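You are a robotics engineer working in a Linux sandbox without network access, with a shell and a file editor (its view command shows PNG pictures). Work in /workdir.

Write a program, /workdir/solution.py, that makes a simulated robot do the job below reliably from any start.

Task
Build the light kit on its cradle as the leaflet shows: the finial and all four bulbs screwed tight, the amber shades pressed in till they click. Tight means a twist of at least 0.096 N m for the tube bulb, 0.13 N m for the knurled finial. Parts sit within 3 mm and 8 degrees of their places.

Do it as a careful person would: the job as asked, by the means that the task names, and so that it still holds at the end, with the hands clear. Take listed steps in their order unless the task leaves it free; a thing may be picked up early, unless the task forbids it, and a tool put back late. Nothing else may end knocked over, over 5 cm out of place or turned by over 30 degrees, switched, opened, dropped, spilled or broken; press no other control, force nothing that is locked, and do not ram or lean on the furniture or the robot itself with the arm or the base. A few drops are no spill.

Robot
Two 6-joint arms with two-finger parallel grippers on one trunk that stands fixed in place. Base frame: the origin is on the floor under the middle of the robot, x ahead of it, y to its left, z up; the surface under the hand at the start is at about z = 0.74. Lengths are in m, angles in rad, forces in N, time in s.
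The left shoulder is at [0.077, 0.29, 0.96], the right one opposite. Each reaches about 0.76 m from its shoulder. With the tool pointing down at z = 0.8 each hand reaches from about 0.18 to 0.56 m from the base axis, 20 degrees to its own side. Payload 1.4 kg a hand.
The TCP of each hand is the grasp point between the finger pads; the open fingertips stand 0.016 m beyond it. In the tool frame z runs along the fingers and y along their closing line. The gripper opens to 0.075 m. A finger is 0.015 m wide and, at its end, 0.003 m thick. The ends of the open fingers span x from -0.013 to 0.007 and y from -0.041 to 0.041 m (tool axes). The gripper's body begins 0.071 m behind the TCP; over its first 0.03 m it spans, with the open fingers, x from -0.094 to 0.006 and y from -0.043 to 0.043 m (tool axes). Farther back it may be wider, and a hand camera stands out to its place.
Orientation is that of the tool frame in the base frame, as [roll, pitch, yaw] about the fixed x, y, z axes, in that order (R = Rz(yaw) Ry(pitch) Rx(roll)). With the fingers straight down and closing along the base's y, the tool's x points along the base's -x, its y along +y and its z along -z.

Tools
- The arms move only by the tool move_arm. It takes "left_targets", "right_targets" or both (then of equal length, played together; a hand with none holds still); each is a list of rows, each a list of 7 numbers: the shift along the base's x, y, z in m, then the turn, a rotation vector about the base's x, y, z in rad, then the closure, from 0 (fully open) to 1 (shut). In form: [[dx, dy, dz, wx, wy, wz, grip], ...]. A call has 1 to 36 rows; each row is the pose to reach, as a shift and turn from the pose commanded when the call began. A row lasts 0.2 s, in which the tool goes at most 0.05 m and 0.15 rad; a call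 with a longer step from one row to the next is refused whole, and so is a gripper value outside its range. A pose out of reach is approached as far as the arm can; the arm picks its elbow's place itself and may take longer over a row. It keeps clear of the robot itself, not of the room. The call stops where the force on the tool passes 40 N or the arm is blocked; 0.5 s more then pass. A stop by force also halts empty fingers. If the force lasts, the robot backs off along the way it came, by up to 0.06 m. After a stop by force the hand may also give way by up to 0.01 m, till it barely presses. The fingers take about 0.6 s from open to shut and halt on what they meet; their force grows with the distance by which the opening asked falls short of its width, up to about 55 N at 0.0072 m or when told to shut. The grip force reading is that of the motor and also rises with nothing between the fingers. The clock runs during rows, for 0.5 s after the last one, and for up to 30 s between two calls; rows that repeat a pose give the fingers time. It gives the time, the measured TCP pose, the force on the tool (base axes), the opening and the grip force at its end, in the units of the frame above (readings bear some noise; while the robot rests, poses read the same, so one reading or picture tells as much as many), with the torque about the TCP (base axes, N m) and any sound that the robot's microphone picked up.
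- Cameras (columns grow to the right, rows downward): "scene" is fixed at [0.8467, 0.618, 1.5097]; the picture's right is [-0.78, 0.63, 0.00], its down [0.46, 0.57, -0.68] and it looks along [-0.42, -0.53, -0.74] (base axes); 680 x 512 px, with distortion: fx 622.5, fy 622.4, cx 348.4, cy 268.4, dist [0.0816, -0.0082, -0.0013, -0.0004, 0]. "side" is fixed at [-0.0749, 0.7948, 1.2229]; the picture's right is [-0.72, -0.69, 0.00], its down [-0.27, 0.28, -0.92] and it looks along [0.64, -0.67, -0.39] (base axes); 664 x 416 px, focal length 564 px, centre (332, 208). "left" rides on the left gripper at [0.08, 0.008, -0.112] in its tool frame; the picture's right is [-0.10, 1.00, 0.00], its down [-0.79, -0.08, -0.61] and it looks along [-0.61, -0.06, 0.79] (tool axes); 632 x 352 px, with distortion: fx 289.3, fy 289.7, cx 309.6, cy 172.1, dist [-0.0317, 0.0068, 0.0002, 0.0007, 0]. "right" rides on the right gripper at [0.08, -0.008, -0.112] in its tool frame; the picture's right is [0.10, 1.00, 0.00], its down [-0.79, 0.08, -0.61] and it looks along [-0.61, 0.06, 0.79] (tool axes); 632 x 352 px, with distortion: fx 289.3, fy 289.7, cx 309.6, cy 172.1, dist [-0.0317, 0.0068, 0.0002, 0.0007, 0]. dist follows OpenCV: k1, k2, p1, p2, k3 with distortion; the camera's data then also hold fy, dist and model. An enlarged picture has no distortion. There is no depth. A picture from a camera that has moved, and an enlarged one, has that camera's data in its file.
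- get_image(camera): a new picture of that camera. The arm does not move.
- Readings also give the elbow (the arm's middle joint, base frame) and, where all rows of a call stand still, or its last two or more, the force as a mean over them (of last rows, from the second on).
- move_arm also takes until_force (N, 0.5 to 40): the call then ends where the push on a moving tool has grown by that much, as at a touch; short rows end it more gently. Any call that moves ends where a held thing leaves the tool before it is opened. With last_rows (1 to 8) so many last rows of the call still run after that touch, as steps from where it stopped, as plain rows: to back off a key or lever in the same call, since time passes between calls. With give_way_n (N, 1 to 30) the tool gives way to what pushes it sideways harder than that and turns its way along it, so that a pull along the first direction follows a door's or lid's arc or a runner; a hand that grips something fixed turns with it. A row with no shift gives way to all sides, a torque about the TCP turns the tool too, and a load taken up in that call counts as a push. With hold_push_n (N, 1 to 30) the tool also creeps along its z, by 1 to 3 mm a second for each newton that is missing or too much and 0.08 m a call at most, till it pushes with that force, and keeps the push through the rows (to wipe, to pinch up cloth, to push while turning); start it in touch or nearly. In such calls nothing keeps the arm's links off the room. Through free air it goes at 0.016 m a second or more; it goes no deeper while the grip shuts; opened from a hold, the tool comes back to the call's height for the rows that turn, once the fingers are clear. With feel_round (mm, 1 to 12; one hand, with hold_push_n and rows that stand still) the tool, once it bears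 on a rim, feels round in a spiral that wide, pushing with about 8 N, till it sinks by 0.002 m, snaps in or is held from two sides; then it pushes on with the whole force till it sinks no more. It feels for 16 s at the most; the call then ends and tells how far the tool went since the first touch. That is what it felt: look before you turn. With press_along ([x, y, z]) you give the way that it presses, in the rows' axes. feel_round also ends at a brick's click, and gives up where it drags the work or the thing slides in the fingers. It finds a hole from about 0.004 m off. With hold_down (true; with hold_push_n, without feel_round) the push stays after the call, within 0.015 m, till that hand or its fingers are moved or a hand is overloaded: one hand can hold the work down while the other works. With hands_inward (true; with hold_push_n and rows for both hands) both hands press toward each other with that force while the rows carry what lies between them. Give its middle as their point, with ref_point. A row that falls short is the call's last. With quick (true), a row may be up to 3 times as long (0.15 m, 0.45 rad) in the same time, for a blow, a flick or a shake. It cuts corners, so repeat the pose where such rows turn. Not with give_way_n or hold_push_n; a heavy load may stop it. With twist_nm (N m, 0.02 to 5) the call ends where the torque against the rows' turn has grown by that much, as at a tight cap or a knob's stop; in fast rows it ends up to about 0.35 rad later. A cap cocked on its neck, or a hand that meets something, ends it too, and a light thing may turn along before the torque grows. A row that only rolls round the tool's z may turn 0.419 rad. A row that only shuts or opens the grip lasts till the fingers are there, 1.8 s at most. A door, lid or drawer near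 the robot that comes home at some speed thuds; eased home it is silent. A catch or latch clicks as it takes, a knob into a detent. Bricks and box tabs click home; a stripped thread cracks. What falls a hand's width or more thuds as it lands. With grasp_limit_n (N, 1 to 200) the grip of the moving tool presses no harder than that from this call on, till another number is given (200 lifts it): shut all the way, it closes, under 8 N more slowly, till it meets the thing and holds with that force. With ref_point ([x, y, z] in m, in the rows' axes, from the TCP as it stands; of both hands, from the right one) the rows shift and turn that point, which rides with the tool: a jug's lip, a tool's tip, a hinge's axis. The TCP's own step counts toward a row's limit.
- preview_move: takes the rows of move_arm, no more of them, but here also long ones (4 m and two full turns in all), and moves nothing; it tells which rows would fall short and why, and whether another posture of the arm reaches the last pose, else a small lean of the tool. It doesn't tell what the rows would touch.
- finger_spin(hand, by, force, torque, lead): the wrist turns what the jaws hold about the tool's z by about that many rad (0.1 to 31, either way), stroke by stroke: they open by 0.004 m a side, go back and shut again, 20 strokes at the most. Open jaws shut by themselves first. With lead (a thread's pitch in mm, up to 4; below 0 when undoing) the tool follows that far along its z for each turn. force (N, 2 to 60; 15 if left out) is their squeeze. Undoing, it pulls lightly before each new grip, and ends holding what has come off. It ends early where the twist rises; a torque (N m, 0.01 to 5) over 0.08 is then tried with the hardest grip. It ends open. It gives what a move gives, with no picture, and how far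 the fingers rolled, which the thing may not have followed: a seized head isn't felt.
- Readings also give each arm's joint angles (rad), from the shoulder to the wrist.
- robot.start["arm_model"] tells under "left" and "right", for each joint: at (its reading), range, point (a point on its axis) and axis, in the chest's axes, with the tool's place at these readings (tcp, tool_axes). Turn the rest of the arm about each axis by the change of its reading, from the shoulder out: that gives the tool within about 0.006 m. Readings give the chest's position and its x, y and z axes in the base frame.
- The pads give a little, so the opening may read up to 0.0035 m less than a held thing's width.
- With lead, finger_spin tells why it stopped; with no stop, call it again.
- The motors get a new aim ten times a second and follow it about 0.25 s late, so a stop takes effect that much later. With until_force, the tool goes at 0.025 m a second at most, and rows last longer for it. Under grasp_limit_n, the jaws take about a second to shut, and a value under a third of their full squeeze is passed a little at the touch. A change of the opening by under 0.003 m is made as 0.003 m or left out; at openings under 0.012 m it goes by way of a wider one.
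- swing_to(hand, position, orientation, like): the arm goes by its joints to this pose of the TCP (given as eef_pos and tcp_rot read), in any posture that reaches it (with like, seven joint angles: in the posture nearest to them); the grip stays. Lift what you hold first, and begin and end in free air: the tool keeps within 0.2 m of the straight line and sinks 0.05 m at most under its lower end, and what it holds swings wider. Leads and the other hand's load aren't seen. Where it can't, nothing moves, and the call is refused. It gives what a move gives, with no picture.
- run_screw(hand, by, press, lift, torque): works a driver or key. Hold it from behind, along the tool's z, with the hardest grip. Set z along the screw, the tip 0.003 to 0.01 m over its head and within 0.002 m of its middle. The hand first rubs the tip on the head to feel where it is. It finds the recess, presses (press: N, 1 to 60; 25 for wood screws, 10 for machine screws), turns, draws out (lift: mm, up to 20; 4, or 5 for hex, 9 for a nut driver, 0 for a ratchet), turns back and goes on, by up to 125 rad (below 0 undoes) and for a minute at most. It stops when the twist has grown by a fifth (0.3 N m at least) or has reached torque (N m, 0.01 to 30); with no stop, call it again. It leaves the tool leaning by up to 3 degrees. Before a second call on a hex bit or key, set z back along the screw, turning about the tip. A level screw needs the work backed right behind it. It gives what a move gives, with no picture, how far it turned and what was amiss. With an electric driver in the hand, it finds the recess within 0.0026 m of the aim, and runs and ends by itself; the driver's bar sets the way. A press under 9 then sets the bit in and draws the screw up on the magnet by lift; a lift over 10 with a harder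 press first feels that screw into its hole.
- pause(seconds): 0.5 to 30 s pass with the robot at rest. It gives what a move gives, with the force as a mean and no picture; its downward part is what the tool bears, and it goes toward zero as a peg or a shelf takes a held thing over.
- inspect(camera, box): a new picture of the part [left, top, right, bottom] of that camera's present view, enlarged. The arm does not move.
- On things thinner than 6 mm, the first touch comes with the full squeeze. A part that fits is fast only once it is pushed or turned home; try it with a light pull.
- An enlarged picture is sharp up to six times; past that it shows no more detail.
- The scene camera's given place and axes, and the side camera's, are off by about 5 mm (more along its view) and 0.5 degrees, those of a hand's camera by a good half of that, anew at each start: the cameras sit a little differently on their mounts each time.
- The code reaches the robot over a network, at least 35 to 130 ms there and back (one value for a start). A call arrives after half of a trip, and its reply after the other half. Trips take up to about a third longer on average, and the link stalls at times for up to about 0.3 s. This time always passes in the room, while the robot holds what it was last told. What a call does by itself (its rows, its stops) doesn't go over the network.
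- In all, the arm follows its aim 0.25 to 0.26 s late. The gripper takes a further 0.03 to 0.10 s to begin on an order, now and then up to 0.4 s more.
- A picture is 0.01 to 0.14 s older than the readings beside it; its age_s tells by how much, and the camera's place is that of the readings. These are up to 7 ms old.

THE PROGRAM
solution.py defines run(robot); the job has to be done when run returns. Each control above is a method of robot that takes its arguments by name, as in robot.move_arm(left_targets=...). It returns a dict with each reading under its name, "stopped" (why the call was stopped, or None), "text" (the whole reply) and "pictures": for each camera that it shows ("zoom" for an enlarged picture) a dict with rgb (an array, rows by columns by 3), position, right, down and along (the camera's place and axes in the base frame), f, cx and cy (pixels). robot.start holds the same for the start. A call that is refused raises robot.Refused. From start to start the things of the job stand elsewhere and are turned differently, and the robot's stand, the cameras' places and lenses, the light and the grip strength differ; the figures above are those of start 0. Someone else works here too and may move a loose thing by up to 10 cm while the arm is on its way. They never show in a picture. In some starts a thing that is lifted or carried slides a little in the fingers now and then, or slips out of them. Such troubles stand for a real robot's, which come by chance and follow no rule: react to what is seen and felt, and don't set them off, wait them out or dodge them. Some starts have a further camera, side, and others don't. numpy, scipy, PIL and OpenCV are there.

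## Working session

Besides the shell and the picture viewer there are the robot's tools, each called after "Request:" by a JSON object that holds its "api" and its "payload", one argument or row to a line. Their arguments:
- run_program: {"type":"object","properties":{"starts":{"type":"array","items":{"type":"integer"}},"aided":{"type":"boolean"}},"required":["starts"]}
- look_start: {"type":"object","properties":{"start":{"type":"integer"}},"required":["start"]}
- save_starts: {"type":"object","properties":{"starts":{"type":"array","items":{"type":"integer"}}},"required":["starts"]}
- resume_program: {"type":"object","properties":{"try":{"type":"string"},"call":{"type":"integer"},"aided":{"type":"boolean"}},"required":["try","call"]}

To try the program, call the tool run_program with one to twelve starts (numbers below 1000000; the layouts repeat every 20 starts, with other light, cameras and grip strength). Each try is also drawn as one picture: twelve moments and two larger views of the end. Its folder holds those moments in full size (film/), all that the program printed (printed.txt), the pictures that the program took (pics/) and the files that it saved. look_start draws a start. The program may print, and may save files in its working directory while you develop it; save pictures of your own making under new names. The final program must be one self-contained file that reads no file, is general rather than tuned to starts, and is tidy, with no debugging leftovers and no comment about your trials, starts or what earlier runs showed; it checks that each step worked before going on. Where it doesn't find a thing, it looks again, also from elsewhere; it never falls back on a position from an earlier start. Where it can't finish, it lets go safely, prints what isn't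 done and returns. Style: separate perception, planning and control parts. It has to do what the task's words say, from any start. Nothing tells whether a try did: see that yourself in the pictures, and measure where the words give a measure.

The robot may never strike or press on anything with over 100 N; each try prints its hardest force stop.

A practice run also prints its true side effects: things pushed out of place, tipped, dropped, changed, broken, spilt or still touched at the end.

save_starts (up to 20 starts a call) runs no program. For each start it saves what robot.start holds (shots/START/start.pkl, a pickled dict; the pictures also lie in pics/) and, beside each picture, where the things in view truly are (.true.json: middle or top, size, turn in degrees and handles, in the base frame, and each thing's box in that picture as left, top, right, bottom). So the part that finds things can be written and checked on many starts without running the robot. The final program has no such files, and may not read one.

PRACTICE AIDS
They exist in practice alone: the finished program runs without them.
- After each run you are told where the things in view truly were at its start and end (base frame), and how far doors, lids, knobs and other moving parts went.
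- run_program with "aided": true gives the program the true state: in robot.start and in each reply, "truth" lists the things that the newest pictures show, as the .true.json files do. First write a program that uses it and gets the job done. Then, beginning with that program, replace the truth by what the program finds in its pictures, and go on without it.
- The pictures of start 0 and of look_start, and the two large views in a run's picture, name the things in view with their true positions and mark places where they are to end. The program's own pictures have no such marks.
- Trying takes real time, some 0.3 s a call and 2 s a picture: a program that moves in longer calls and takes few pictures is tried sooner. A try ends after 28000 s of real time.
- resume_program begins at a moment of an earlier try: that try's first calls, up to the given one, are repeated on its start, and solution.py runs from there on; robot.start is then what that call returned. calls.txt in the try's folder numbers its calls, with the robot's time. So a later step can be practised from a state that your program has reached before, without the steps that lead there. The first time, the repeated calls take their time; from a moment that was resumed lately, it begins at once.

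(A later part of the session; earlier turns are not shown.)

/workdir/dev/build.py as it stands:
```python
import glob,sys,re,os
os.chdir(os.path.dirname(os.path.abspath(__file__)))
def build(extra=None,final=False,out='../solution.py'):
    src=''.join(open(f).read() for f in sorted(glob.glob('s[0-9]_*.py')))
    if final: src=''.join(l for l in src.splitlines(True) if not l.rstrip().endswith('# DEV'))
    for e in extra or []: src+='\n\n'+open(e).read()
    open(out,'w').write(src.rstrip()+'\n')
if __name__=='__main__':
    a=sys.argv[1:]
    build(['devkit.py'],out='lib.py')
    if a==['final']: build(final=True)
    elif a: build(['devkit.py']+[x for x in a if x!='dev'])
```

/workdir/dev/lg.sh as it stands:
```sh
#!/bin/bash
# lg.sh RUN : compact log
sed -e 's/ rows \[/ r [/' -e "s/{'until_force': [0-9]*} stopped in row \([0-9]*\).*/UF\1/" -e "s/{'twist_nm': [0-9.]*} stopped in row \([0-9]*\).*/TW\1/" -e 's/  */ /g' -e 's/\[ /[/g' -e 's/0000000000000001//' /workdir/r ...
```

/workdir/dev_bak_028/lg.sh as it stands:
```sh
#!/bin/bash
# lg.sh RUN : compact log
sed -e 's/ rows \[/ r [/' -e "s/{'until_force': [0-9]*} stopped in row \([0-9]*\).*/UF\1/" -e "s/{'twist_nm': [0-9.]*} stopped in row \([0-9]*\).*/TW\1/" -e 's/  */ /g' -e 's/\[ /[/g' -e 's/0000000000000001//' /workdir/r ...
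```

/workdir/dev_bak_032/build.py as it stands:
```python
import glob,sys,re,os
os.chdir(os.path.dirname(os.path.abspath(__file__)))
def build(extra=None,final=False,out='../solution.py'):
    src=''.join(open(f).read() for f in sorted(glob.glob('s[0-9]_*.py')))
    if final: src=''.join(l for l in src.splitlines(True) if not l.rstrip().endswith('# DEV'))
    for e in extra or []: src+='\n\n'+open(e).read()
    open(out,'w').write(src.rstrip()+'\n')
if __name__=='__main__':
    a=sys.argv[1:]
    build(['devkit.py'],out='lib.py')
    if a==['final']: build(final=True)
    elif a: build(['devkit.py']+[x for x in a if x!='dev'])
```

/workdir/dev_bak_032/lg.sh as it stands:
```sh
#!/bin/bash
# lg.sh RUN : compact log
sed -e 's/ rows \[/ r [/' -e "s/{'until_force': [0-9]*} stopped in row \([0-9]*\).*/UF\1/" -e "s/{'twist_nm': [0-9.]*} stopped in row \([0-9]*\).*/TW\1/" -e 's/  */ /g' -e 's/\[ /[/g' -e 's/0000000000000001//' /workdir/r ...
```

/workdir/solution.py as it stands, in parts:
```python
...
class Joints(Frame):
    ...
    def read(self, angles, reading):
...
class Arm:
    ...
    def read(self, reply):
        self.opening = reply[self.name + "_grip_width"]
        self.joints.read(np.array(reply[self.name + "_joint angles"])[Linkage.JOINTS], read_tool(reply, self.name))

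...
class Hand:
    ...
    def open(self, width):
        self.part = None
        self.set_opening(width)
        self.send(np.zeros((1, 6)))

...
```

```bash
cd /workdir && cat dev/s5_plan.py
```

```text
# ============================================================================
# Planning
# ============================================================================


@dataclass
class Grip:
    """How a kind of part is held."""
    heights: tuple      # mm above its foot at which the pads may meet it, the best first
    floor: float        # mm above its foot under which the fingers stay
    force: float        # N


GRIPS = dict(cap=Grip((5, 3), 1.5, 20), neck=Grip((13,), 3, 18), finial=Grip((9,), 1.5, 60), cup=Grip((8, 4.5), 1.5, 18),
             sleeve=Grip((24, 12), 16, 15), bulb=Grip((46, 58, 35), 25, 20), shade=Grip((78, 65), 30, 45))
FINGER_ROOM = 7 * MM
MAX_LEAN = 56 * DEG     # of the fingers, from straight down
THREADS = dict(finial=(1.33 * MM, 0.13), bulb=(2.55 * MM, 0.096))     # pitch, and the twist in N m that is tight
ANGLES = np.arange(-180, 180, 5) * DEG


@dataclass(eq=False)
class Place:
    """Where a part belongs."""
    name: str
    kind: str
    home: np.ndarray        # the part's pose when it is home
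    rest: float             # height at which its foot comes to rest, before it is screwed or pressed home
    entries: np.ndarray     # heights at which its foot has to go over or into something
    part: Thing = None      # the part that sits there

    @property
    def foot(self):
        return self.home[:3, 3]

    def at(self, height):
        return shifted(self.home, UP * (height - self.foot[2]))


def leaflet():
    """The places in the order in which they are filled; far sockets first, since the hand reaches over the near ones."""
    centre = {"": 0 * UP}
    sockets = dict(zip(("far right ", "far left ", "near right ", "near left "), SOCKET_SPOTS))
    return [Place(name + kind, kind, pose(p=spot + UP * home * MM), rest * MM, np.array(entries) * MM)
            for kind, spots, home, rest, entries in (
                ("cap", centre, 52, 52, [97.5]), ("neck", centre, 66, 66, [97.5]), ("finial", centre, 88, 95.5, [97.5]),
                ("cup", sockets, 46, 46, [83.8]), ("sleeve", sockets, 48.2, 48.2, [83.8]),
                ("bulb", sockets, 69, 76.2, [83.8]), ("shade", sockets, 48, 49.2, [146, 59]))
            for name, spot in spots.items()]


def spare_place(kind, at):
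    """A place on the board; a part that stands there may have to go onto its stand."""
    stand = SHAPES[STANDS[kind]].height if kind in STANDS and at[2, 2] > 0.9 else -1
    return Place("board", kind, at, at[2, 3], np.array([max(at[2, 3], stand)]))


@dataclass(frozen=True)
class Hold:
    """How the fingers hold a part: at a height above its foot, and leaning from its axis by an angle."""
    kind: str
    height: float
    lean: float

    def setback(self):
        """How far the TCP stays behind that point, so that the fingertips keep off what the part rests on."""
        axes, shape = hand_axes(0, self.lean), SHAPES[self.kind]
        tips = FINGERTIPS @ axes.T
        rests = ((-UP, self.height - GRIPS[self.kind].floor * MM, 0.45), (UP, shape.height - self.height - 1.5 * MM, 0.6),
                 (np.array([np.sign(self.lean), 0, 0]), shape.radius - 1.5 * MM, 0.7))
        return max([0] + [((tips @ down).max() - room) / (down @ axes[:, 2])
                          for down, room, least in rests if down @ axes[:, 2] > least])

    def tool(self, at, spin):
        """The tool's pose about a part at a pose, turned by an angle, or each of several, round the part's axis."""
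        axes = hand_axes(spin, self.lean)
        return at @ pose(axes, UP * self.height - axes[..., 2] * self.setback)

    def carrying(self, part, at, spin):
        """The tool's pose that brings the part between its fingers, as it is seen to sit there, to a pose."""
        axes = self.tool(at, spin)[:3, :3]
        axes = turn(between(axes @ part.local[:3, 2], at[:3, 2])) @ axes
        return pose(axes, at[:3, 3] - axes @ part.local[:3, 3])

    def rise(self, at):
        """How far over its grip the hand waits while it looks at a part at a pose."""
        return Solid(self.kind, at).points[:, 2].max() - carry(at, UP * self.height)[2] + 30 * MM


def open_width(kind):
    return min(2 * (SHAPES[kind].radius + FINGER_ROOM), 0.075)


def wire_points(corners, spacing):
    """Points along the lines between all pairs of corners."""
    return np.vstack([np.linspace(a, b, 2 + int(norm(b - a) / spacing)) for a, b in itertools.combinations(corners, 2)])


def hand_points(opening):
    """Points that stand for the hand, its camera and the wrist, in tool axes."""
    fingers = [wire_points(on_finger(block, side, opening), spacing * MM)
               for block, spacing in zip(FINGER_BLOCKS, (6, 15)) for side in (-1, 1)]
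    camera = np.array(list(itertools.product((66, 102), (-24, 24), (-134, -98)))) * MM
    stick = np.array(list(itertools.product((-10, 70), (-14, 14), (-108,)))) * MM
    palm = np.array(list(itertools.product((-94, 7), (-45, 45), (-71,)))) * MM
    return np.vstack(fingers + [wire_points(corners, 12 * MM) for corners in (camera, stick, palm)])


class Relief:
    """How high things stand over each spot of the table, with their sides pushed out by a margin."""
    CORNER, CELLS = np.array([-0.55, -0.85]), (900, 1700)

    def __init__(self, solids, margin):
        x, y = (self.CORNER[k] + np.arange(self.CELLS[k]) * MM for k in (0, 1))
        self.top = np.full(self.CELLS, TABLE, np.float32)
        (near, right), (far, left) = BOARD.min(0) - margin, BOARD.max(0) + margin
        self.top[np.ix_((x > near) & (x < far), (y > right) & (y < left))] = 0
        self.top[:, (y < right - 0.04) | (y > left + 0.08)] = 0.04
        leaflet = x - (BOARD[:, 0].max() + 0.015 - margin)
        self.top = np.maximum(self.top, np.where(leaflet > 0, np.minimum(0.02 + 2.5 * leaflet, 0.3), TABLE)[:, None],
                              dtype=np.float32)
        discs = []
        for solid in solids:
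            r, z = solid.shape.r, solid.shape.z
            share = np.linspace(0, len(r) - 1, 1 + (len(r) - 1) * (1 if solid.upright else 6))
            for radius, height in zip(*(np.interp(share, np.arange(len(r)), values) for values in (r, z))):
                centre = solid.foot + solid.axis * height
                discs.append((centre[2] + radius * norm(solid.axis[:2]), *centre[:2], radius + margin))
        for top, *centre, radius in sorted(discs):
            cv2.circle(self.top, self.cell(np.array(centre))[::-1].tolist(), round(radius / MM), top, -1)

    def cell(self, spots):
        return np.clip(np.round((spots - self.CORNER) / MM).astype(int), 0, np.array(self.CELLS) - 1)

    def headroom(self, tools, points):
        """How far each of a stack of tool poses could sink before one of its points met something."""
        placed = carry(tools, points)
        cell = self.cell(placed[..., :2])
        return (placed[..., 2] - self.top[cell[..., 0], cell[..., 1]]).min(-1)


def joint_room(arm, tools):
    """How far, in rad, the arm stays from its limits and from a stretched elbow at each of a stack of poses."""
    angles, bend = arm.angles_for(tools)
    low, high = arm.linkage.range.T
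    return np.minimum(np.minimum(angles - low, high - angles).min(1), (bend - 0.4) / 2)


def within_limits(arm, tools):
    """A stack of poses, each turned about its TCP till the joints are off their ends and the elbow isn't stretched."""
    low, high = arm.linkage.range.T
    tools = np.array(tools)
    for _ in range(25):
        angles, bend = arm.angles_for(tools)
        excess = angles - np.clip(angles, low + 0.05, high - 0.05)
        excess[:, 3] += np.clip(0.3 * (0.45 ** 2 - bend ** 2), 0, 0.05)
        for k in np.flatnonzero(norm(excess) > 0.003):
            axes = arm.linkage.forward(angles[k])[2] @ arm.foot.pose[:3, :3].T
            tools[k] = moved(tools[k], np.r_[0, 0, 0, -0.6 * excess[k] @ axes])
    return tools


class Room:
    """Tells where a hand with some opening fits in between solids."""

    def __init__(self, opening, solids, margin):
        self.tight, self.wide = Relief(solids, margin), Relief(solids, 10 * MM)
        self.points = hand_points(opening)
        self.bulk = self.points[self.points[:, 2] < -0.045]
        self.sight = np.outer(np.linspace(0.3, 1, 15), (0.08, 0, -0.112))      # the line from the camera to the fingers

    def costs(self, tools):
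        """For a stack of tool poses: up to 1 for lack of room, 1 for a blocked view; inf where the hand doesn't fit."""
        costs = np.where(self.tight.headroom(tools, self.bulk) > 4 * MM, 0.0, np.inf)
        tools, ok = tools[costs == 0], costs == 0
        costs[ok] = np.where(self.tight.headroom(tools, self.points) > 0.5 * MM,
                             np.clip(1 - self.wide.headroom(tools, self.bulk) / (10 * MM), 0, 1)
                             + (self.tight.headroom(tools, self.sight) < 0), np.inf)
        return costs


class Site:
    """A pose in which a part is taken or set down; `rise` is how far the hand has to go up to get clear of it."""

    def __init__(self, at, room, rise=None):
        self.at, self.room, self.rise, self.known = at, room, rise, {}

    def costs(self, arm, hold):
        """What it costs to work here with each of ANGLES as the spin; inf where it can't be done."""
        if (arm, hold) not in self.known:
            self.known[arm, hold] = costs = np.full(len(ANGLES), np.inf)
            tools = hold.tool(self.at, ANGLES)
            ok = np.flatnonzero((tools[:, 2, 2] < -np.cos(MAX_LEAN)) & (np.abs(tools[:, 2, 1]) < 0.3))
            if len(ok):
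                costs[ok] = self.strain(arm, tools[ok], self.rise or hold.rise(self.at))
                costs[costs < np.inf] += self.room.costs(tools[costs < np.inf])
        return self.known[arm, hold]

    @staticmethod
    def strain(arm, tools, rise):
        """How awkward each of a stack of tool poses is for an arm."""
        room = np.minimum(joint_room(arm, tools), joint_room(arm, shifted(tools, UP * rise)))
        outward = tools[:, :3, 3] - arm.shoulder
        return np.where(room > 0.08, 5 * np.maximum(0.25 - room, 0) + 0.75 * np.arccos(np.clip(-tools[:, 2, 2], 0, 1)) ** 2
                        + 10 * tools[:, 2, 1] ** 2 + 0.3 * (yaw_of(tools) - np.arctan2(outward[:, 1], outward[:, 0])) ** 2,
                        np.inf)


def widest_sweep(costs):
    """The ends of the longest run of spins that can all be used."""
    runs = [list(run) for usable, run in itertools.groupby(range(len(ANGLES)), lambda k: costs[k] < np.inf) if usable]
    run = max(runs, key=len)
    return ANGLES[run[0]], ANGLES[run[-1]]


@dataclass
class Transfer:
    """How one arm takes a part and sets it down."""
    cost: float
    arm: Arm
    hold: Hold
    take_spin: float
    put_spin: float
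    sweep: tuple


@functools.cache
def holds_for(kind):
    """The ways to hold a kind of part, each with its cost."""
    holds = {Hold(kind, height * MM, lean): 0.5 * rank + 0.5 * (lean < -DEG)
             for rank, height in enumerate(GRIPS[kind].heights) for lean in ANGLES}
    return {hold: cost + 0.3 * (hold.setback > 12 * MM) for hold, cost in holds.items() if hold.setback < 14.5 * MM}


def plan_transfers(arms, kind, source, target, screwed=False):
    """All the ways in which some arms can bring a part from one site to another."""
    sites = sorted((source, target), key=lambda site: -len(site.known))
    tilts, plans = [tilt_of(site.at) for site in sites], []
    for arm, (hold, cost) in itertools.product(arms, holds_for(kind).items()):
        if all(abs(abs(hold.lean) - tilt) < MAX_LEAN for tilt in tilts) and \
                all(site.costs(arm, hold).min() < np.inf for site in sites):
            take, put = source.costs(arm, hold), target.costs(arm, hold)
            sweep = widest_sweep(put)
            if not screwed or np.ptp(sweep) > 33 * DEG:
                cost += take.min() + put.min() + (1.5 / np.ptp(sweep) if screwed else 0)
                plans.append(Transfer(cost, arm, hold, ANGLES[take.argmin()], ANGLES[put.argmin()], sweep))
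    return plans


def spare_poses(scene, part, lying):
    """Poses in which a part could be left on the board, those between the arms first.

    A flat part isn't laid down, but leant so far that it topples the right way up,
    or else left upside down where there is more room for that.
    """
    shape, others = part.shape, scene.without(part)
    midway = np.mean([arm.shoulder for arm in scene.arms.values()], 0) + (0.38, 0, 0)
    if part.kind == "bulb" and not lying:
        spots = [thing.foot + UP * HOLDER_FLOOR for thing in others if thing.kind == "holder"]
        spots = [spot for spot in spots if scene.has_room(spot, 0.016, [t for t in others if t.kind != "holder"])]
    else:
        radius = part.bound if lying else shape.radius
        spots = grid(BOARD.min(0) + max(radius, 0.03), BOARD.max(0) - max(radius, 0.03), 0.02 if lying else 0.015)
        spots = [spot for spot in spots if scene.has_room(spot, radius + 0.014, others)]
    spots = sorted(spots, key=lambda spot: norm(spot - midway))[:80]
    if not lying:
        return [pose(p=spot) for spot in spots]
    if not shape.flat:
        return [shape.resting(spot, np.pi / 2, direction) for spot in spots for direction in ANGLES[::6]]
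    leant = [(spot + turn(direction * UP)[:, 0] * shape.radius * (1.2 - np.cos(tilt)), tilt, direction)
             for tilt in np.array([40, 70, 75, 80]) * DEG for spot in spots for direction in ANGLES[::6]]
    leant = [way for way in leant if scene.has_room(way[0], 0.02, others) and scene.board.covers(way[0], -0.01)]
    tall = [thing for thing in others if thing.shape.height > 0.03]
    roomy = [(spot, np.pi) for spot in spots if scene.has_room(spot, 0.09, tall) and norm(spot - part.middle) > 0.04]
    return [shape.resting(*way) for way in leant + roomy]


def source_site(scene, part, margin):
    """The site at which a loose part is taken; it can't lie lower than the ground, however it is seen."""
    sunk = max(scene.board.level(part.middle) - part.shape.lowest(part.pose), 0)
    return Site(shifted(part.pose, UP * min(sunk, 3 * MM)), Room(open_width(part.kind), scene.without(part), margin))


def plan_supply(scene, place, active, margin):
    """Which loose part to bring where next to fill a place: the part, the place it goes to, and the transfer; or None.

    A part that can't be brought there in one go is stood on the board first, or laid there the right way round.
    """
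    kind, arms, screwed = place.kind, list(scene.arms.values()), place.kind in THREADS
    parts = [part for part in scene.loose(kind) if norm((part.foot - place.foot)[:2]) < 0.03] or scene.loose(kind)
    sources = {part: source_site(scene, part, margin) for part in parts}
    room = sources[parts[0]].room if len(parts) == 1 else Room(open_width(kind), scene.things, margin)
    target = Site(place.at(place.rest), room, place.entries[0] - place.rest + 0.03)
    options = [(plan.cost + 0.3 * (plan.arm is not active) - 3 * norm(part.foot - plan.arm.shoulder), part, place, plan)
               for part in parts for plan in plan_transfers(arms, kind, sources[part], target, screwed)]
    for part in parts:
        if options or all(sources[part].costs(arm, hold).min() == np.inf for arm in arms for hold in holds_for(kind)):
            continue
        stages = {target: 0.0}
        for lying in (False, True):
            onward = dict(list(stages.items())[:7])
            for at in [] if options else spare_poses(scene, part, lying):
                spare = Site(at, sources[part].room)
                rest = [10 * tilt_of(at)] if lying and part.shape.flat else \
                    [plan.cost + cost for site, cost in onward.items()
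                     for plan in plan_transfers(arms, kind, spare, site, screwed and site is target)]
                if rest:
                    stages[spare] = min(rest) + 1
                    options += [(plan.cost + min(rest), part, spare_place(kind, at), plan)
                                for plan in plan_transfers(arms, kind, sources[part], spare)]
                if len({id(option[2].home) for option in options}) >= 8:
                    break
    return min(options, key=lambda option: option[0])[1:] if options else None


def plan_clearing(scene, kind):
    """Which neighbour to move where, so that a hemmed-in part of some kind can be gripped; as plan_supply gives it."""
    arms = scene.arms.values()
    pairs = [(norm((other.middle - part.middle)[:2]) - other.shape.radius, part, other) for part in scene.loose(kind)
             for other in scene.things if other.kind in PARTS and other.kind != kind and not other.mounted]
    for distance, part, other in sorted(pairs, key=lambda pair: pair[0]):
        if distance < 0.09 and other.upright:
            source, spots = source_site(scene, other, 2 * MM), spare_poses(scene, other, False)
            options = [(plan.cost, other, spare_place(other.kind, at), plan)
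                       for at in [at for at in spots if norm(at[:3, 3] - part.middle) > 0.16][:20]
                       for plan in plan_transfers(arms, other.kind, source, Site(at, source.room))]
            if options:
                return min(options, key=lambda option: option[0])[1:]
    return None


def plan_drag(scene, part, wanted):
    """How to drag a flat part into the open, if it has less room round it than is wanted.

    A corner of the shut fingers hooks into its hole. Gives the arm, the tool's pose there, and the way; or None.
    """
    room, ways = Room(0, scene.without(part), 2 * MM), grid((-0.09, -0.09), (0.09, 0.09), 0.01)
    cell = room.tight.cell((part.middle + np.linspace(0, ways, 15))[..., :2])
    free = cv2.distanceTransform(np.uint8(room.tight.top < 5 * MM), cv2.DIST_L2, 5)[cell[..., 0], cell[..., 1]]
    free = free * MM - part.shape.radius
    gains = np.minimum(free[-1], 0.035) - free[0] - 0.1 * norm(ways)
    gains *= (free[0] < wanted) & (free > np.minimum(free[0], 0) - MM).all(0) & scene.board.covers(part.middle + ways, -0.03)
    for way in ways[np.argsort(-gains)[:min(np.count_nonzero(gains > 5 * MM), 30)]]:
        hook, options = part.middle * (1, 1, 0) + (part.shape.r[0] - 6 * MM) * unit(way) + UP * 3 * MM, []
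        for arm, lean in itertools.product(scene.arms.values(), np.arange(20, 46, 5) * DEG):
            axes = hand_axes(ANGLES, lean)
            tools = [pose(axes, hook - axes @ FINGERTIPS[0] + share * way) for share in (0, 0.3, 0.6, 1)]
            costs = sum(Site.strain(arm, T, 0.04) + room.costs(T) for T in tools)
            options.append((costs.min(), arm, tools[0][costs.argmin()], way))
        if min(option[0] for option in options) < np.inf:
            return min(options, key=lambda option: option[0])[1:]
    return None


def plan_work(scene, place, active, margin):
    """The best way to grip the part at a place in order to screw or press it home, or None."""
    at, room = place.at(place.part.foot[2]), Room(open_width(place.kind), scene.without(place.part), margin)
    plans = plan_transfers(scene.arms.values(), place.kind, Site(at, room), Site(at, room, 0.01), place.kind in THREADS)
    return min(plans, key=lambda plan: plan.cost + (plan.arm is not active), default=None)


def yaw_of(tool):
    return np.arctan2(-tool[..., 0, 1], tool[..., 1, 1])


def blend(start, goal, shares):
    """Poses between two others; the yaw never passes through the backward direction."""
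    yaws = yaw_of(start), yaw_of(goal)
    a, b = (turn(-yaw * UP) @ T[:3, :3] for yaw, T in zip(yaws, (start, goal)))
    shares = np.asarray(shares)[:, None]
    axes = turn((yaws[0] + shares * (yaws[1] - yaws[0])) * UP) @ turn(shares * rotvec(b @ a.T)) @ a
    return pose(axes, start[:3, 3] + shares * (goal[:3, 3] - start[:3, 3]))


def plan_route(arm, start, goal, points, relief):
    """Poses that lead straight up from `start`, in a low arch over a relief, and straight down to `goal`."""
    shares = np.linspace(0, 1, 60)
    route = blend(start, goal, shares)
    for _ in range(2):      # the higher the hand goes, the more it may have to lean
        needed = route[:, 2, 3] + np.maximum(30 * MM - relief.headroom(within_limits(arm, route), points), 0)
        corners = np.vstack([np.c_[shares, needed], (0.5, -10)])
        arch = np.sort(ConvexHull(corners).vertices)[:-1]
        route[:, 2, 3] = np.interp(shares, *corners[arch].T)
    return np.concatenate([[start], route, [goal]])


def lifting_pose(arm, part, goal, points, relief):
    """The pose, at the present height, from which a carried part is best lifted on its way to a goal.

    It is to go as short a way as it can high up, and over spots where it could fall onto something or off the board.
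    """
    room = cv2.distanceTransform(np.uint8((relief.top >= 0) & (relief.top < 10 * MM)), cv2.DIST_L2, 3) * MM
    start, here = arm.tool.pose, part.middle * (1, 1, 0)
    there = carry(goal @ inv(start), part.middle) * (1, 1, 0)
    low, rise = part.shape.lowest(part.pose), max(goal[2, 3] - start[2, 3], 0)

    def hazard(a, b):
        cell = relief.cell(np.linspace(a, b, 20)[..., :2])
        return np.clip(1 - room[cell[..., 0], cell[..., 1]] / (2 * part.bound), 0.15, 1).mean(0)

    spots = np.vstack([here, grid(BOARD.min(0) + 0.04, BOARD.max(0) - 0.04, 0.02)])
    risks = low * norm(spots - here) * hazard(here, spots) + (low + rise / 2) * rise * hazard(spots, spots) \
        + 0.3 * (low + rise) * norm(there - spots) * hazard(spots, there)
    for spot in spots[np.argsort(risks)[:np.count_nonzero(risks < 0.9 * risks[0])]]:
        via = shifted(start, spot - here)
        if joint_room(arm, np.array([via, shifted(via, UP * rise)])).min() > 0.1 and \
                relief.headroom(blend(start, via, np.linspace(0, 1, 20)), points).min() > 15 * MM:
            return via
    return start


def plan_carrying(arm, part, goal, points, relief):
    """Poses that carry a part low to where it is best lifted, up, and over a relief to a goal."""
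    via = lifting_pose(arm, part, goal, points, relief)
    route = functools.partial(plan_route, arm, points=points, relief=relief)
    lifted = shifted(via, UP * (route(via, goal)[:, 2, 3].max() - via[2, 3]))
    return np.concatenate([route(arm.tool.pose, via)[:-1], route(lifted, goal)])


def pace(route, speed, turning):
    """Poses along a route, one for each row: at most `speed` m and `turning` rad apart, slower at its ends."""
    steps = np.array([gap(a, b) for a, b in zip(route, route[1:])])
    clock = np.r_[0, np.cumsum(np.maximum(norm(steps[:, :3]) / speed, norm(steps[:, 3:]) / turning) + 1e-9)]
    rows = np.arange(int(np.ceil(clock[-1] + 1.5 * min(clock[-1] / 2, 1) ** 2)))
    pushes = np.minimum(np.minimum(rows + 1.5, rows[::-1] + 1.5) / 3, 1)
    times = np.cumsum(pushes) / pushes.sum() * clock[-1]
    index = np.minimum(np.searchsorted(clock, times) - 1, len(steps) - 1)
    return np.array([moved(route[k], steps[k] * (t - clock[k]) / (clock[k + 1] - clock[k])) for k, t in zip(index, times)])


def short_steps(poses):
    """The poses, with more put in where a step would be too long for one row."""
    result = poses[:1]
    for a, b in zip(poses, poses[1:]):
        step = gap(a, b)
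        count = 1 + int(max(norm(step[:3]) / 0.045, norm(step[3:]) / 0.14))
        result += [moved(a, step * (k + 1) / count) for k in range(count)]
    return result


def viewpoint(arm, spot, swing=0.0):
    """A pose, high over everything, from which the hand's camera sees a spot on the ground; or None."""
    outward = spot - arm.shoulder
    for margin, back, lean in itertools.product((0.2, 0.1), (0, 0.05, 0.1, 0.2), np.arange(0, 26, 5) * DEG):
        axes = hand_axes(np.arctan2(outward[1], outward[0]) + swing, lean)
        place = spot - axes @ (-0.07, 0, 0.22) - back * unit(outward * (1, 1, 0))
        tool = pose(axes, np.r_[place[:2], 0.21])
        if joint_room(arm, tool[None])[0] > margin:
            return tool
    return None
```

```bash
cd /workdir && for s in 80 81; do echo "== $s"; dev/lg.sh 032_start$s 160 | grep -n -B6 -A14 "isn't where" | cut -c1-160 | head -40; done
```

```text
== 80
110-[115 132s] seen #45 neck [0.2 0.6 65.7] tilt [-0.5 0.1] sup 0.94
111-Done: neck
112-[115 132s] PLAN finial left [-140. -68.] c0.81 h9 l25 b11 -35/25 -15/25 [-100. 65.]
113-[118 135s] look 46 left 923 pts 0.57 finial0.00
114-[119 135s] audit finial [-140.13 -67.91 0.16] sup 0.00 score 0.02
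115-[119 135s] unseen #46 finial [-140.1 -67.9 0.2] tilt [0. 0.] sup 0.00
116:Setback: the finial isn't where it should be
117-[124 141s] rivals 4 4 0.20
118-[125 141s] rival finial [-162. -156. 0.] [0. 0. 1.] 0.52 0.68
119-[125 141s] rival finial [-171. -157. 11.] [1. 0.05 0. ] 0.21 0.58
120-[125 141s] rival finial [-167. -152. 11.] [0.87 -0.49 0. ] 0.29 0.50
121-[125 141s] rival finial [-163. -164. 11.] [0.32 0.95 0. ] 0.23 0.46
122-[125 141s] lean finial [-162. -156. 1.] [0.03 0.02 1. ] 0.49 0.69
123-[125 141s] lean finial [-171. -154. 15.] [0.95 0.09 -0.3 ] 0.23 0.62
124-[125 141s] fitted #48 finial [-162. -155.5 0. ] tilt [0. 0.] sup 0.68
125-[125 141s] missing []
126-[125 141s] PLAN finial left [-162. -156.] c0.95 h9 l25 b11 -5/25 -15/25 [-100. 65.]
127-[128 150s] seen #49 finial [-162.3 -155.3 0.3] tilt [-0. 0.] sup 0.66
128-[131 153s] seen #50 finial [-162.5 -155.1 0.4] tilt [-0. 0.] sup 0.53
129-[131 153s] line [-2.45 3.32 -2.78 7.48 7.08 -2.44]
130-[136 157s] held #51 finial [-164.7 -152. 31.2] tilt [0.7 -0.8] sup 0.31
== 81
87-[101 98s] seen #41 neck [-0.2 -0.1 65.5] tilt [-0. 0.] sup 0.99
88-Done: neck
89-[101 98s] PLAN finial left [-140. -68.] c0.75 h9 l25 b11 -35/25 -15/25 [-110. 75.]
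90-[104 101s] look 42 left 892 pts 0.58 finial0.00
91-[105 101s] audit finial [-140.01 -68.21 0.05] sup 0.00 score 0.02
92-[105 101s] unseen #42 finial [-140. -68.2 0.1] tilt [0. 0.] sup 0.00
93:Setback: the finial isn't where it should be
94-[110 106s] rivals 5 5 0.37
95-[111 106s] rival finial [-101. 12. 0.] [0. 0. 1.] 0.75 0.67
96-[111 106s] rival finial [-108. 5. 11.] [0.7 0.72 0. ] 0.33 0.50
97-[111 106s] rival finial [-111. 12. 11.] [1. -0. 0.] 0.41 0.59
98-[111 106s] rival finial [-107. 20. 11.] [0.6 -0.8 0. ] 0.33 0.51
99-[111 106s] rival finial [-94. 16. 11.] [-0.86 -0.51 0. ] 0.31 0.52
100-[111 106s] lean finial [-102. 13. 2.] [0.01 -0.01 1. ] 0.70 0.69
101-[111 106s] lean finial [-112. 13. 20.] [0.84 -0.04 -0.55] 0.71 0.68
102-[111 106s] fitted #44 finial [-101.5 12.5 0.1] tilt [0. -0.] sup 0.75
103-[111 106s] missing []
104-[111 106s] PLAN finial left [-102. 13.] c0.63 h9 l15 b10 -20/15 -20/15 [-120. 85.]
105-[114 114s] seen #45 finial [-102.2 12.4 0.5] tilt [-0. -0.] sup 0.71
106-[118 118s] seen #46 finial [-101.9 12.5 0.6] tilt [0. 0.] sup 0.37
107-[118 118s] line [-2.18 -0.18 -2.46 -2.25 -0.56 -2.68]
```

```bash
cd /workdir && for s in 80 81 82 83 84 85 86 87 88 89 90 91; do echo -n "$s: "; grep -B1 -e "Done: finial" -e "Done:.*bulb" runs/032_start$s/log.txt | grep -o "twist [-0-9.]* [-0-9.]*.*z [0-9.]*" | awk '{printf "%s/%s ", $3, $NF}'; echo -n " presses: "; grep -c "^.*press [0-9]" runs/032_start$s/log.txt; done; ls runs/032_start84 | head -20
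```

```text
80: 0.38/88.0 0.35/69.0 0.42/69.1 0.34/69.7 0.34/69.9  presses: 4
81: 0.40/88.2 0.32/69.5 0.34/70.1 0.31/70.2 0.35/69.4  presses: 4
82: 0.42/88.5 0.34/69.5 0.35/70.4 0.32/69.8 0.33/70.1  presses: 4
83: 0.34/88.1 0.36/69.3 0.36/69.6 0.35/69.4 0.32/69.6  presses: 4
84: 0.38/88.2 0.34/69.3 0.32/69.4 0.30/69.7 0.36/67.9  presses: 4
85: 0.40/88.2 0.32/69.2 0.30/69.5 0.34/69.8 0.31/68.1  presses: 4
86: 0.43/88.1 0.39/69.1 0.37/69.5 0.31/69.9 0.38/68.7  presses: 4
87: 0.39/88.2 0.37/69.2 0.47/69.4 0.34/70.0 0.38/69.8  presses: 4
88: 0.38/87.8 0.32/69.2 0.42/69.3 0.39/68.3 0.43/70.1  presses: 4
89: 0.38/88.4 0.36/69.3 0.37/69.6 0.34/69.7 0.31/68.7  presses: 4
90: 0.33/69.7 0.31/69.9 0.38/68.9 0.33/70.0  presses: 4
91: 0.52/88.3 0.41/69.5 0.34/69.5 0.31/69.8 0.36/70.1  presses: 4
calls.txt
ck0080.pkl
ck0094.pkl
ck0126.pkl
ck0270.pkl
ck0304.pkl
ck0337.pkl
ck0384.pkl
ck0431.pkl
ck0461.pkl
ck0489.pkl
ck0520.pkl
ck0547.pkl
ck0571.pkl
ck0697.pkl
ck0709.pkl
ck0855.pkl
ck0947.pkl
ck1034.pkl
ck1100.pkl
```

```bash
cd /workdir && ls runs/032_start84 | grep -v -e "^ck" -e "^look"; ls runs/032_start84/film; df -h /workdir | tail -1; grep -B3 "Done: finial" runs/032_start90/log.txt | cut -c1-200
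```

```text
calls.txt
film
film.png
log.txt
pics
printed.txt
solution.py
00_0s.png
01_48s.png
02_95s.png
03_156s.png
04_254s.png
05_411s.png
06_609s.png
07_753s.png
08_906s.png
09_1114s.png
10_1376s.png
11_1680s.png
/dev/vda        252G   11G   71G  14% /
[225 319s] l 6 rows [ -0.02  -1.5  106.42] F [ 3.3 -0.9  1.6] T [ 0.13  0.21 -0.26] w 20.7 g 60 {'twist_nm': 0.14} stopped in row 6 (left hand): the torque grew by the amount asked; the commanded pose
0.08 0.24 0.29 0.35 [229 323s] stroke 210.0 twist 0.35 0.35 w 20.7 [234 331s] look 59 left 1019 pts 0.78 shade0.22
z 88.2 sup 0.82
Done: finial
```

View /workdir/runs/032_start84/film.png

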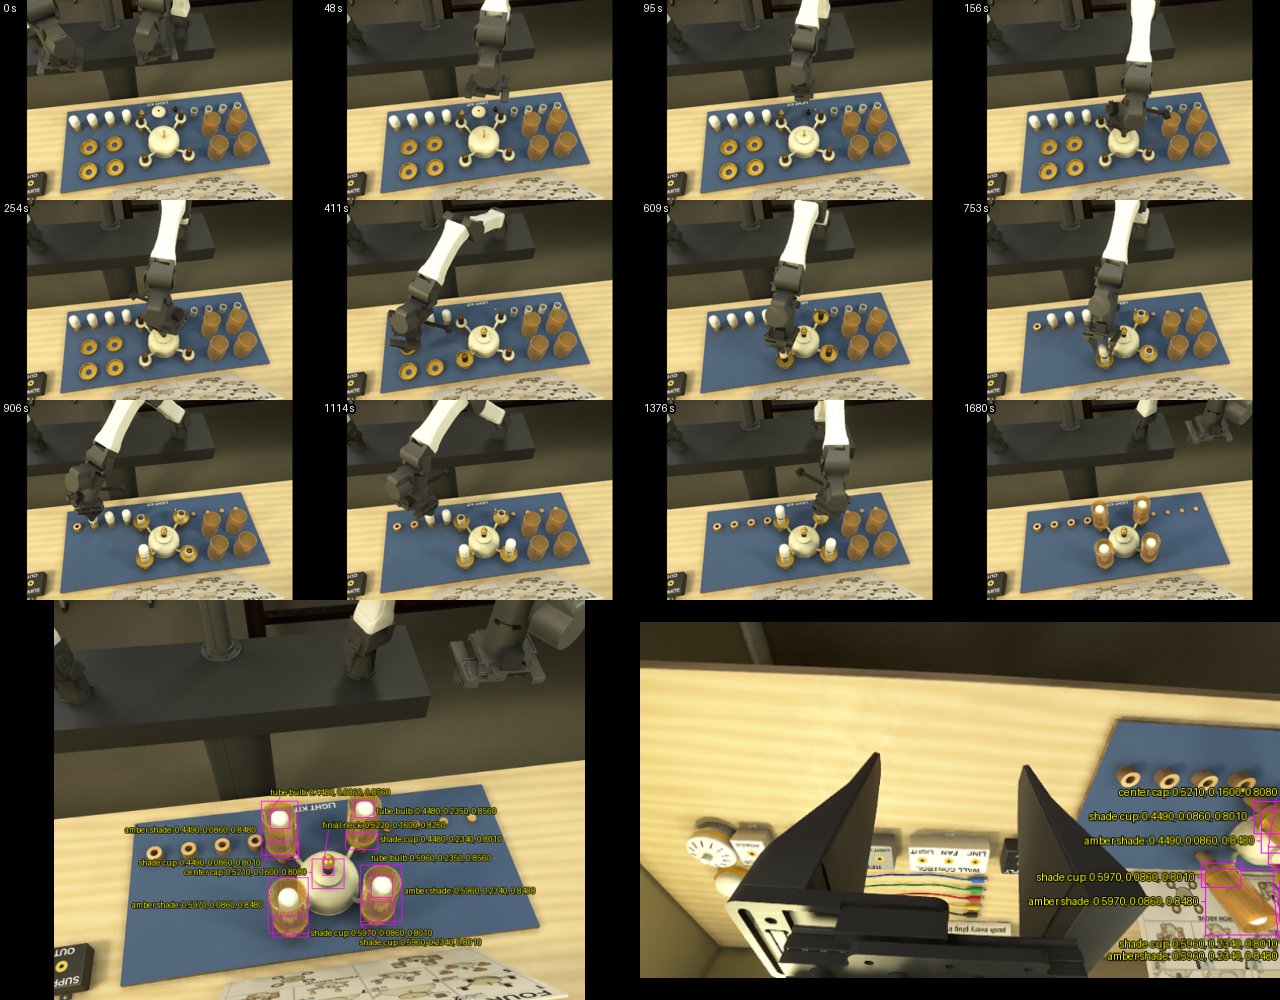

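```bash
cd /workdir && cat dev/cfg_flat.py dev/cfg_drop2.py; python3 dev/build.py dev cfg_flat.py cfg_drop2.py && python3 -c "import ast;ast.parse(open('solution.py').read())"
```

```text
ONLY=('cap','cup'); CHANCE=dict(cap=1,cup=.9); SPAN=(.06,.33)
START=int(os.getcwd().split('_start')[-1]); RNG=np.random.default_rng(START)
CHANCE=globals().get('CHANCE') or dict(cap=.7,neck=.5,finial=.5,cup=.4,sleeve=.3,bulb=.3,shade=.3); DEV.left=None; DEV.tried=set()
_attach=Scene.attach
def attach(sc,arm,part,height):
    _attach(sc,arm,part,height); name=DEV.job.todo[0].name; DEV.left=None
    if name not in DEV.tried:
        DEV.tried.add(name)
        if RNG.random()<CHANCE.get(part.kind,0): DEV.left=RNG.uniform(*globals().get('SPAN',(.015,.22)))
Scene.attach=attach
_send=Hand.send
def send(hand,shifts,**o):
    if DEV.left is not None and hand.part and 'until_force' not in o:
        way=np.cumsum(norm(np.diff(np.vstack([np.zeros(3),np.array(shifts)[:,:3]]),axis=0)))
        if way[-1]>DEV.left:
            n=int(np.argmax(way>DEV.left)); DEV.left=None; hand.set_opening(open_width(hand.part.kind))
            DEV.say('DROP',DEV.job.todo[0].name,((hand.part.foot+shifts[n][:3])*1000).round())
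            rows=[[*map(float,s),1.0 if k<n else hand.closure] for k,s in enumerate(shifts[:n+4])]
            hand.reply=hand.robot.move_arm(**{hand.name+'_targets':rows}); hand.scene.read(hand.reply); hand.load=hand.FREE
            DEV.say('heard',hand.heard); raise Setback('injected')
        DEV.left-=way[-1]
    if 'until_force' in o and hand.part: DEV.left=None
    return _send(hand,shifts,**o)
Hand.send=send
_work=Job.work
def work(self):
    DEV.job=self; self.ATTEMPTS=5; failed=[]
    if 'ONLY' in globals(): self.todo=[p for p in self.todo if p.kind in ONLY]
    while self.todo:
        _work(self)
        if self.todo:
            p=self.todo.pop(0); failed.append(p.name); self.setbacks=0; self.scene.lost=[]; self.robot.get_image(camera='scene'); DEV.say('GIVE UP',p.name)
            for t in self.scene.loose(p.kind):
                if not t.upright: t.mounted=True
            if p.kind in self.scene.missing(): PARTS[p.kind]-=1
            if p.kind in ('cap','neck'): self.todo=[q for q in self.todo if q.kind not in ('neck','finial')]
            if p.kind=='cup': self.todo=[q for q in self.todo if q.name not in (p.name[:-3]+'sleeve',p.name[:-3]+'shade')]
    print('failed',failed)
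Job.work=work
Job.screw_down=Job.press_home=lambda s,p:None
```

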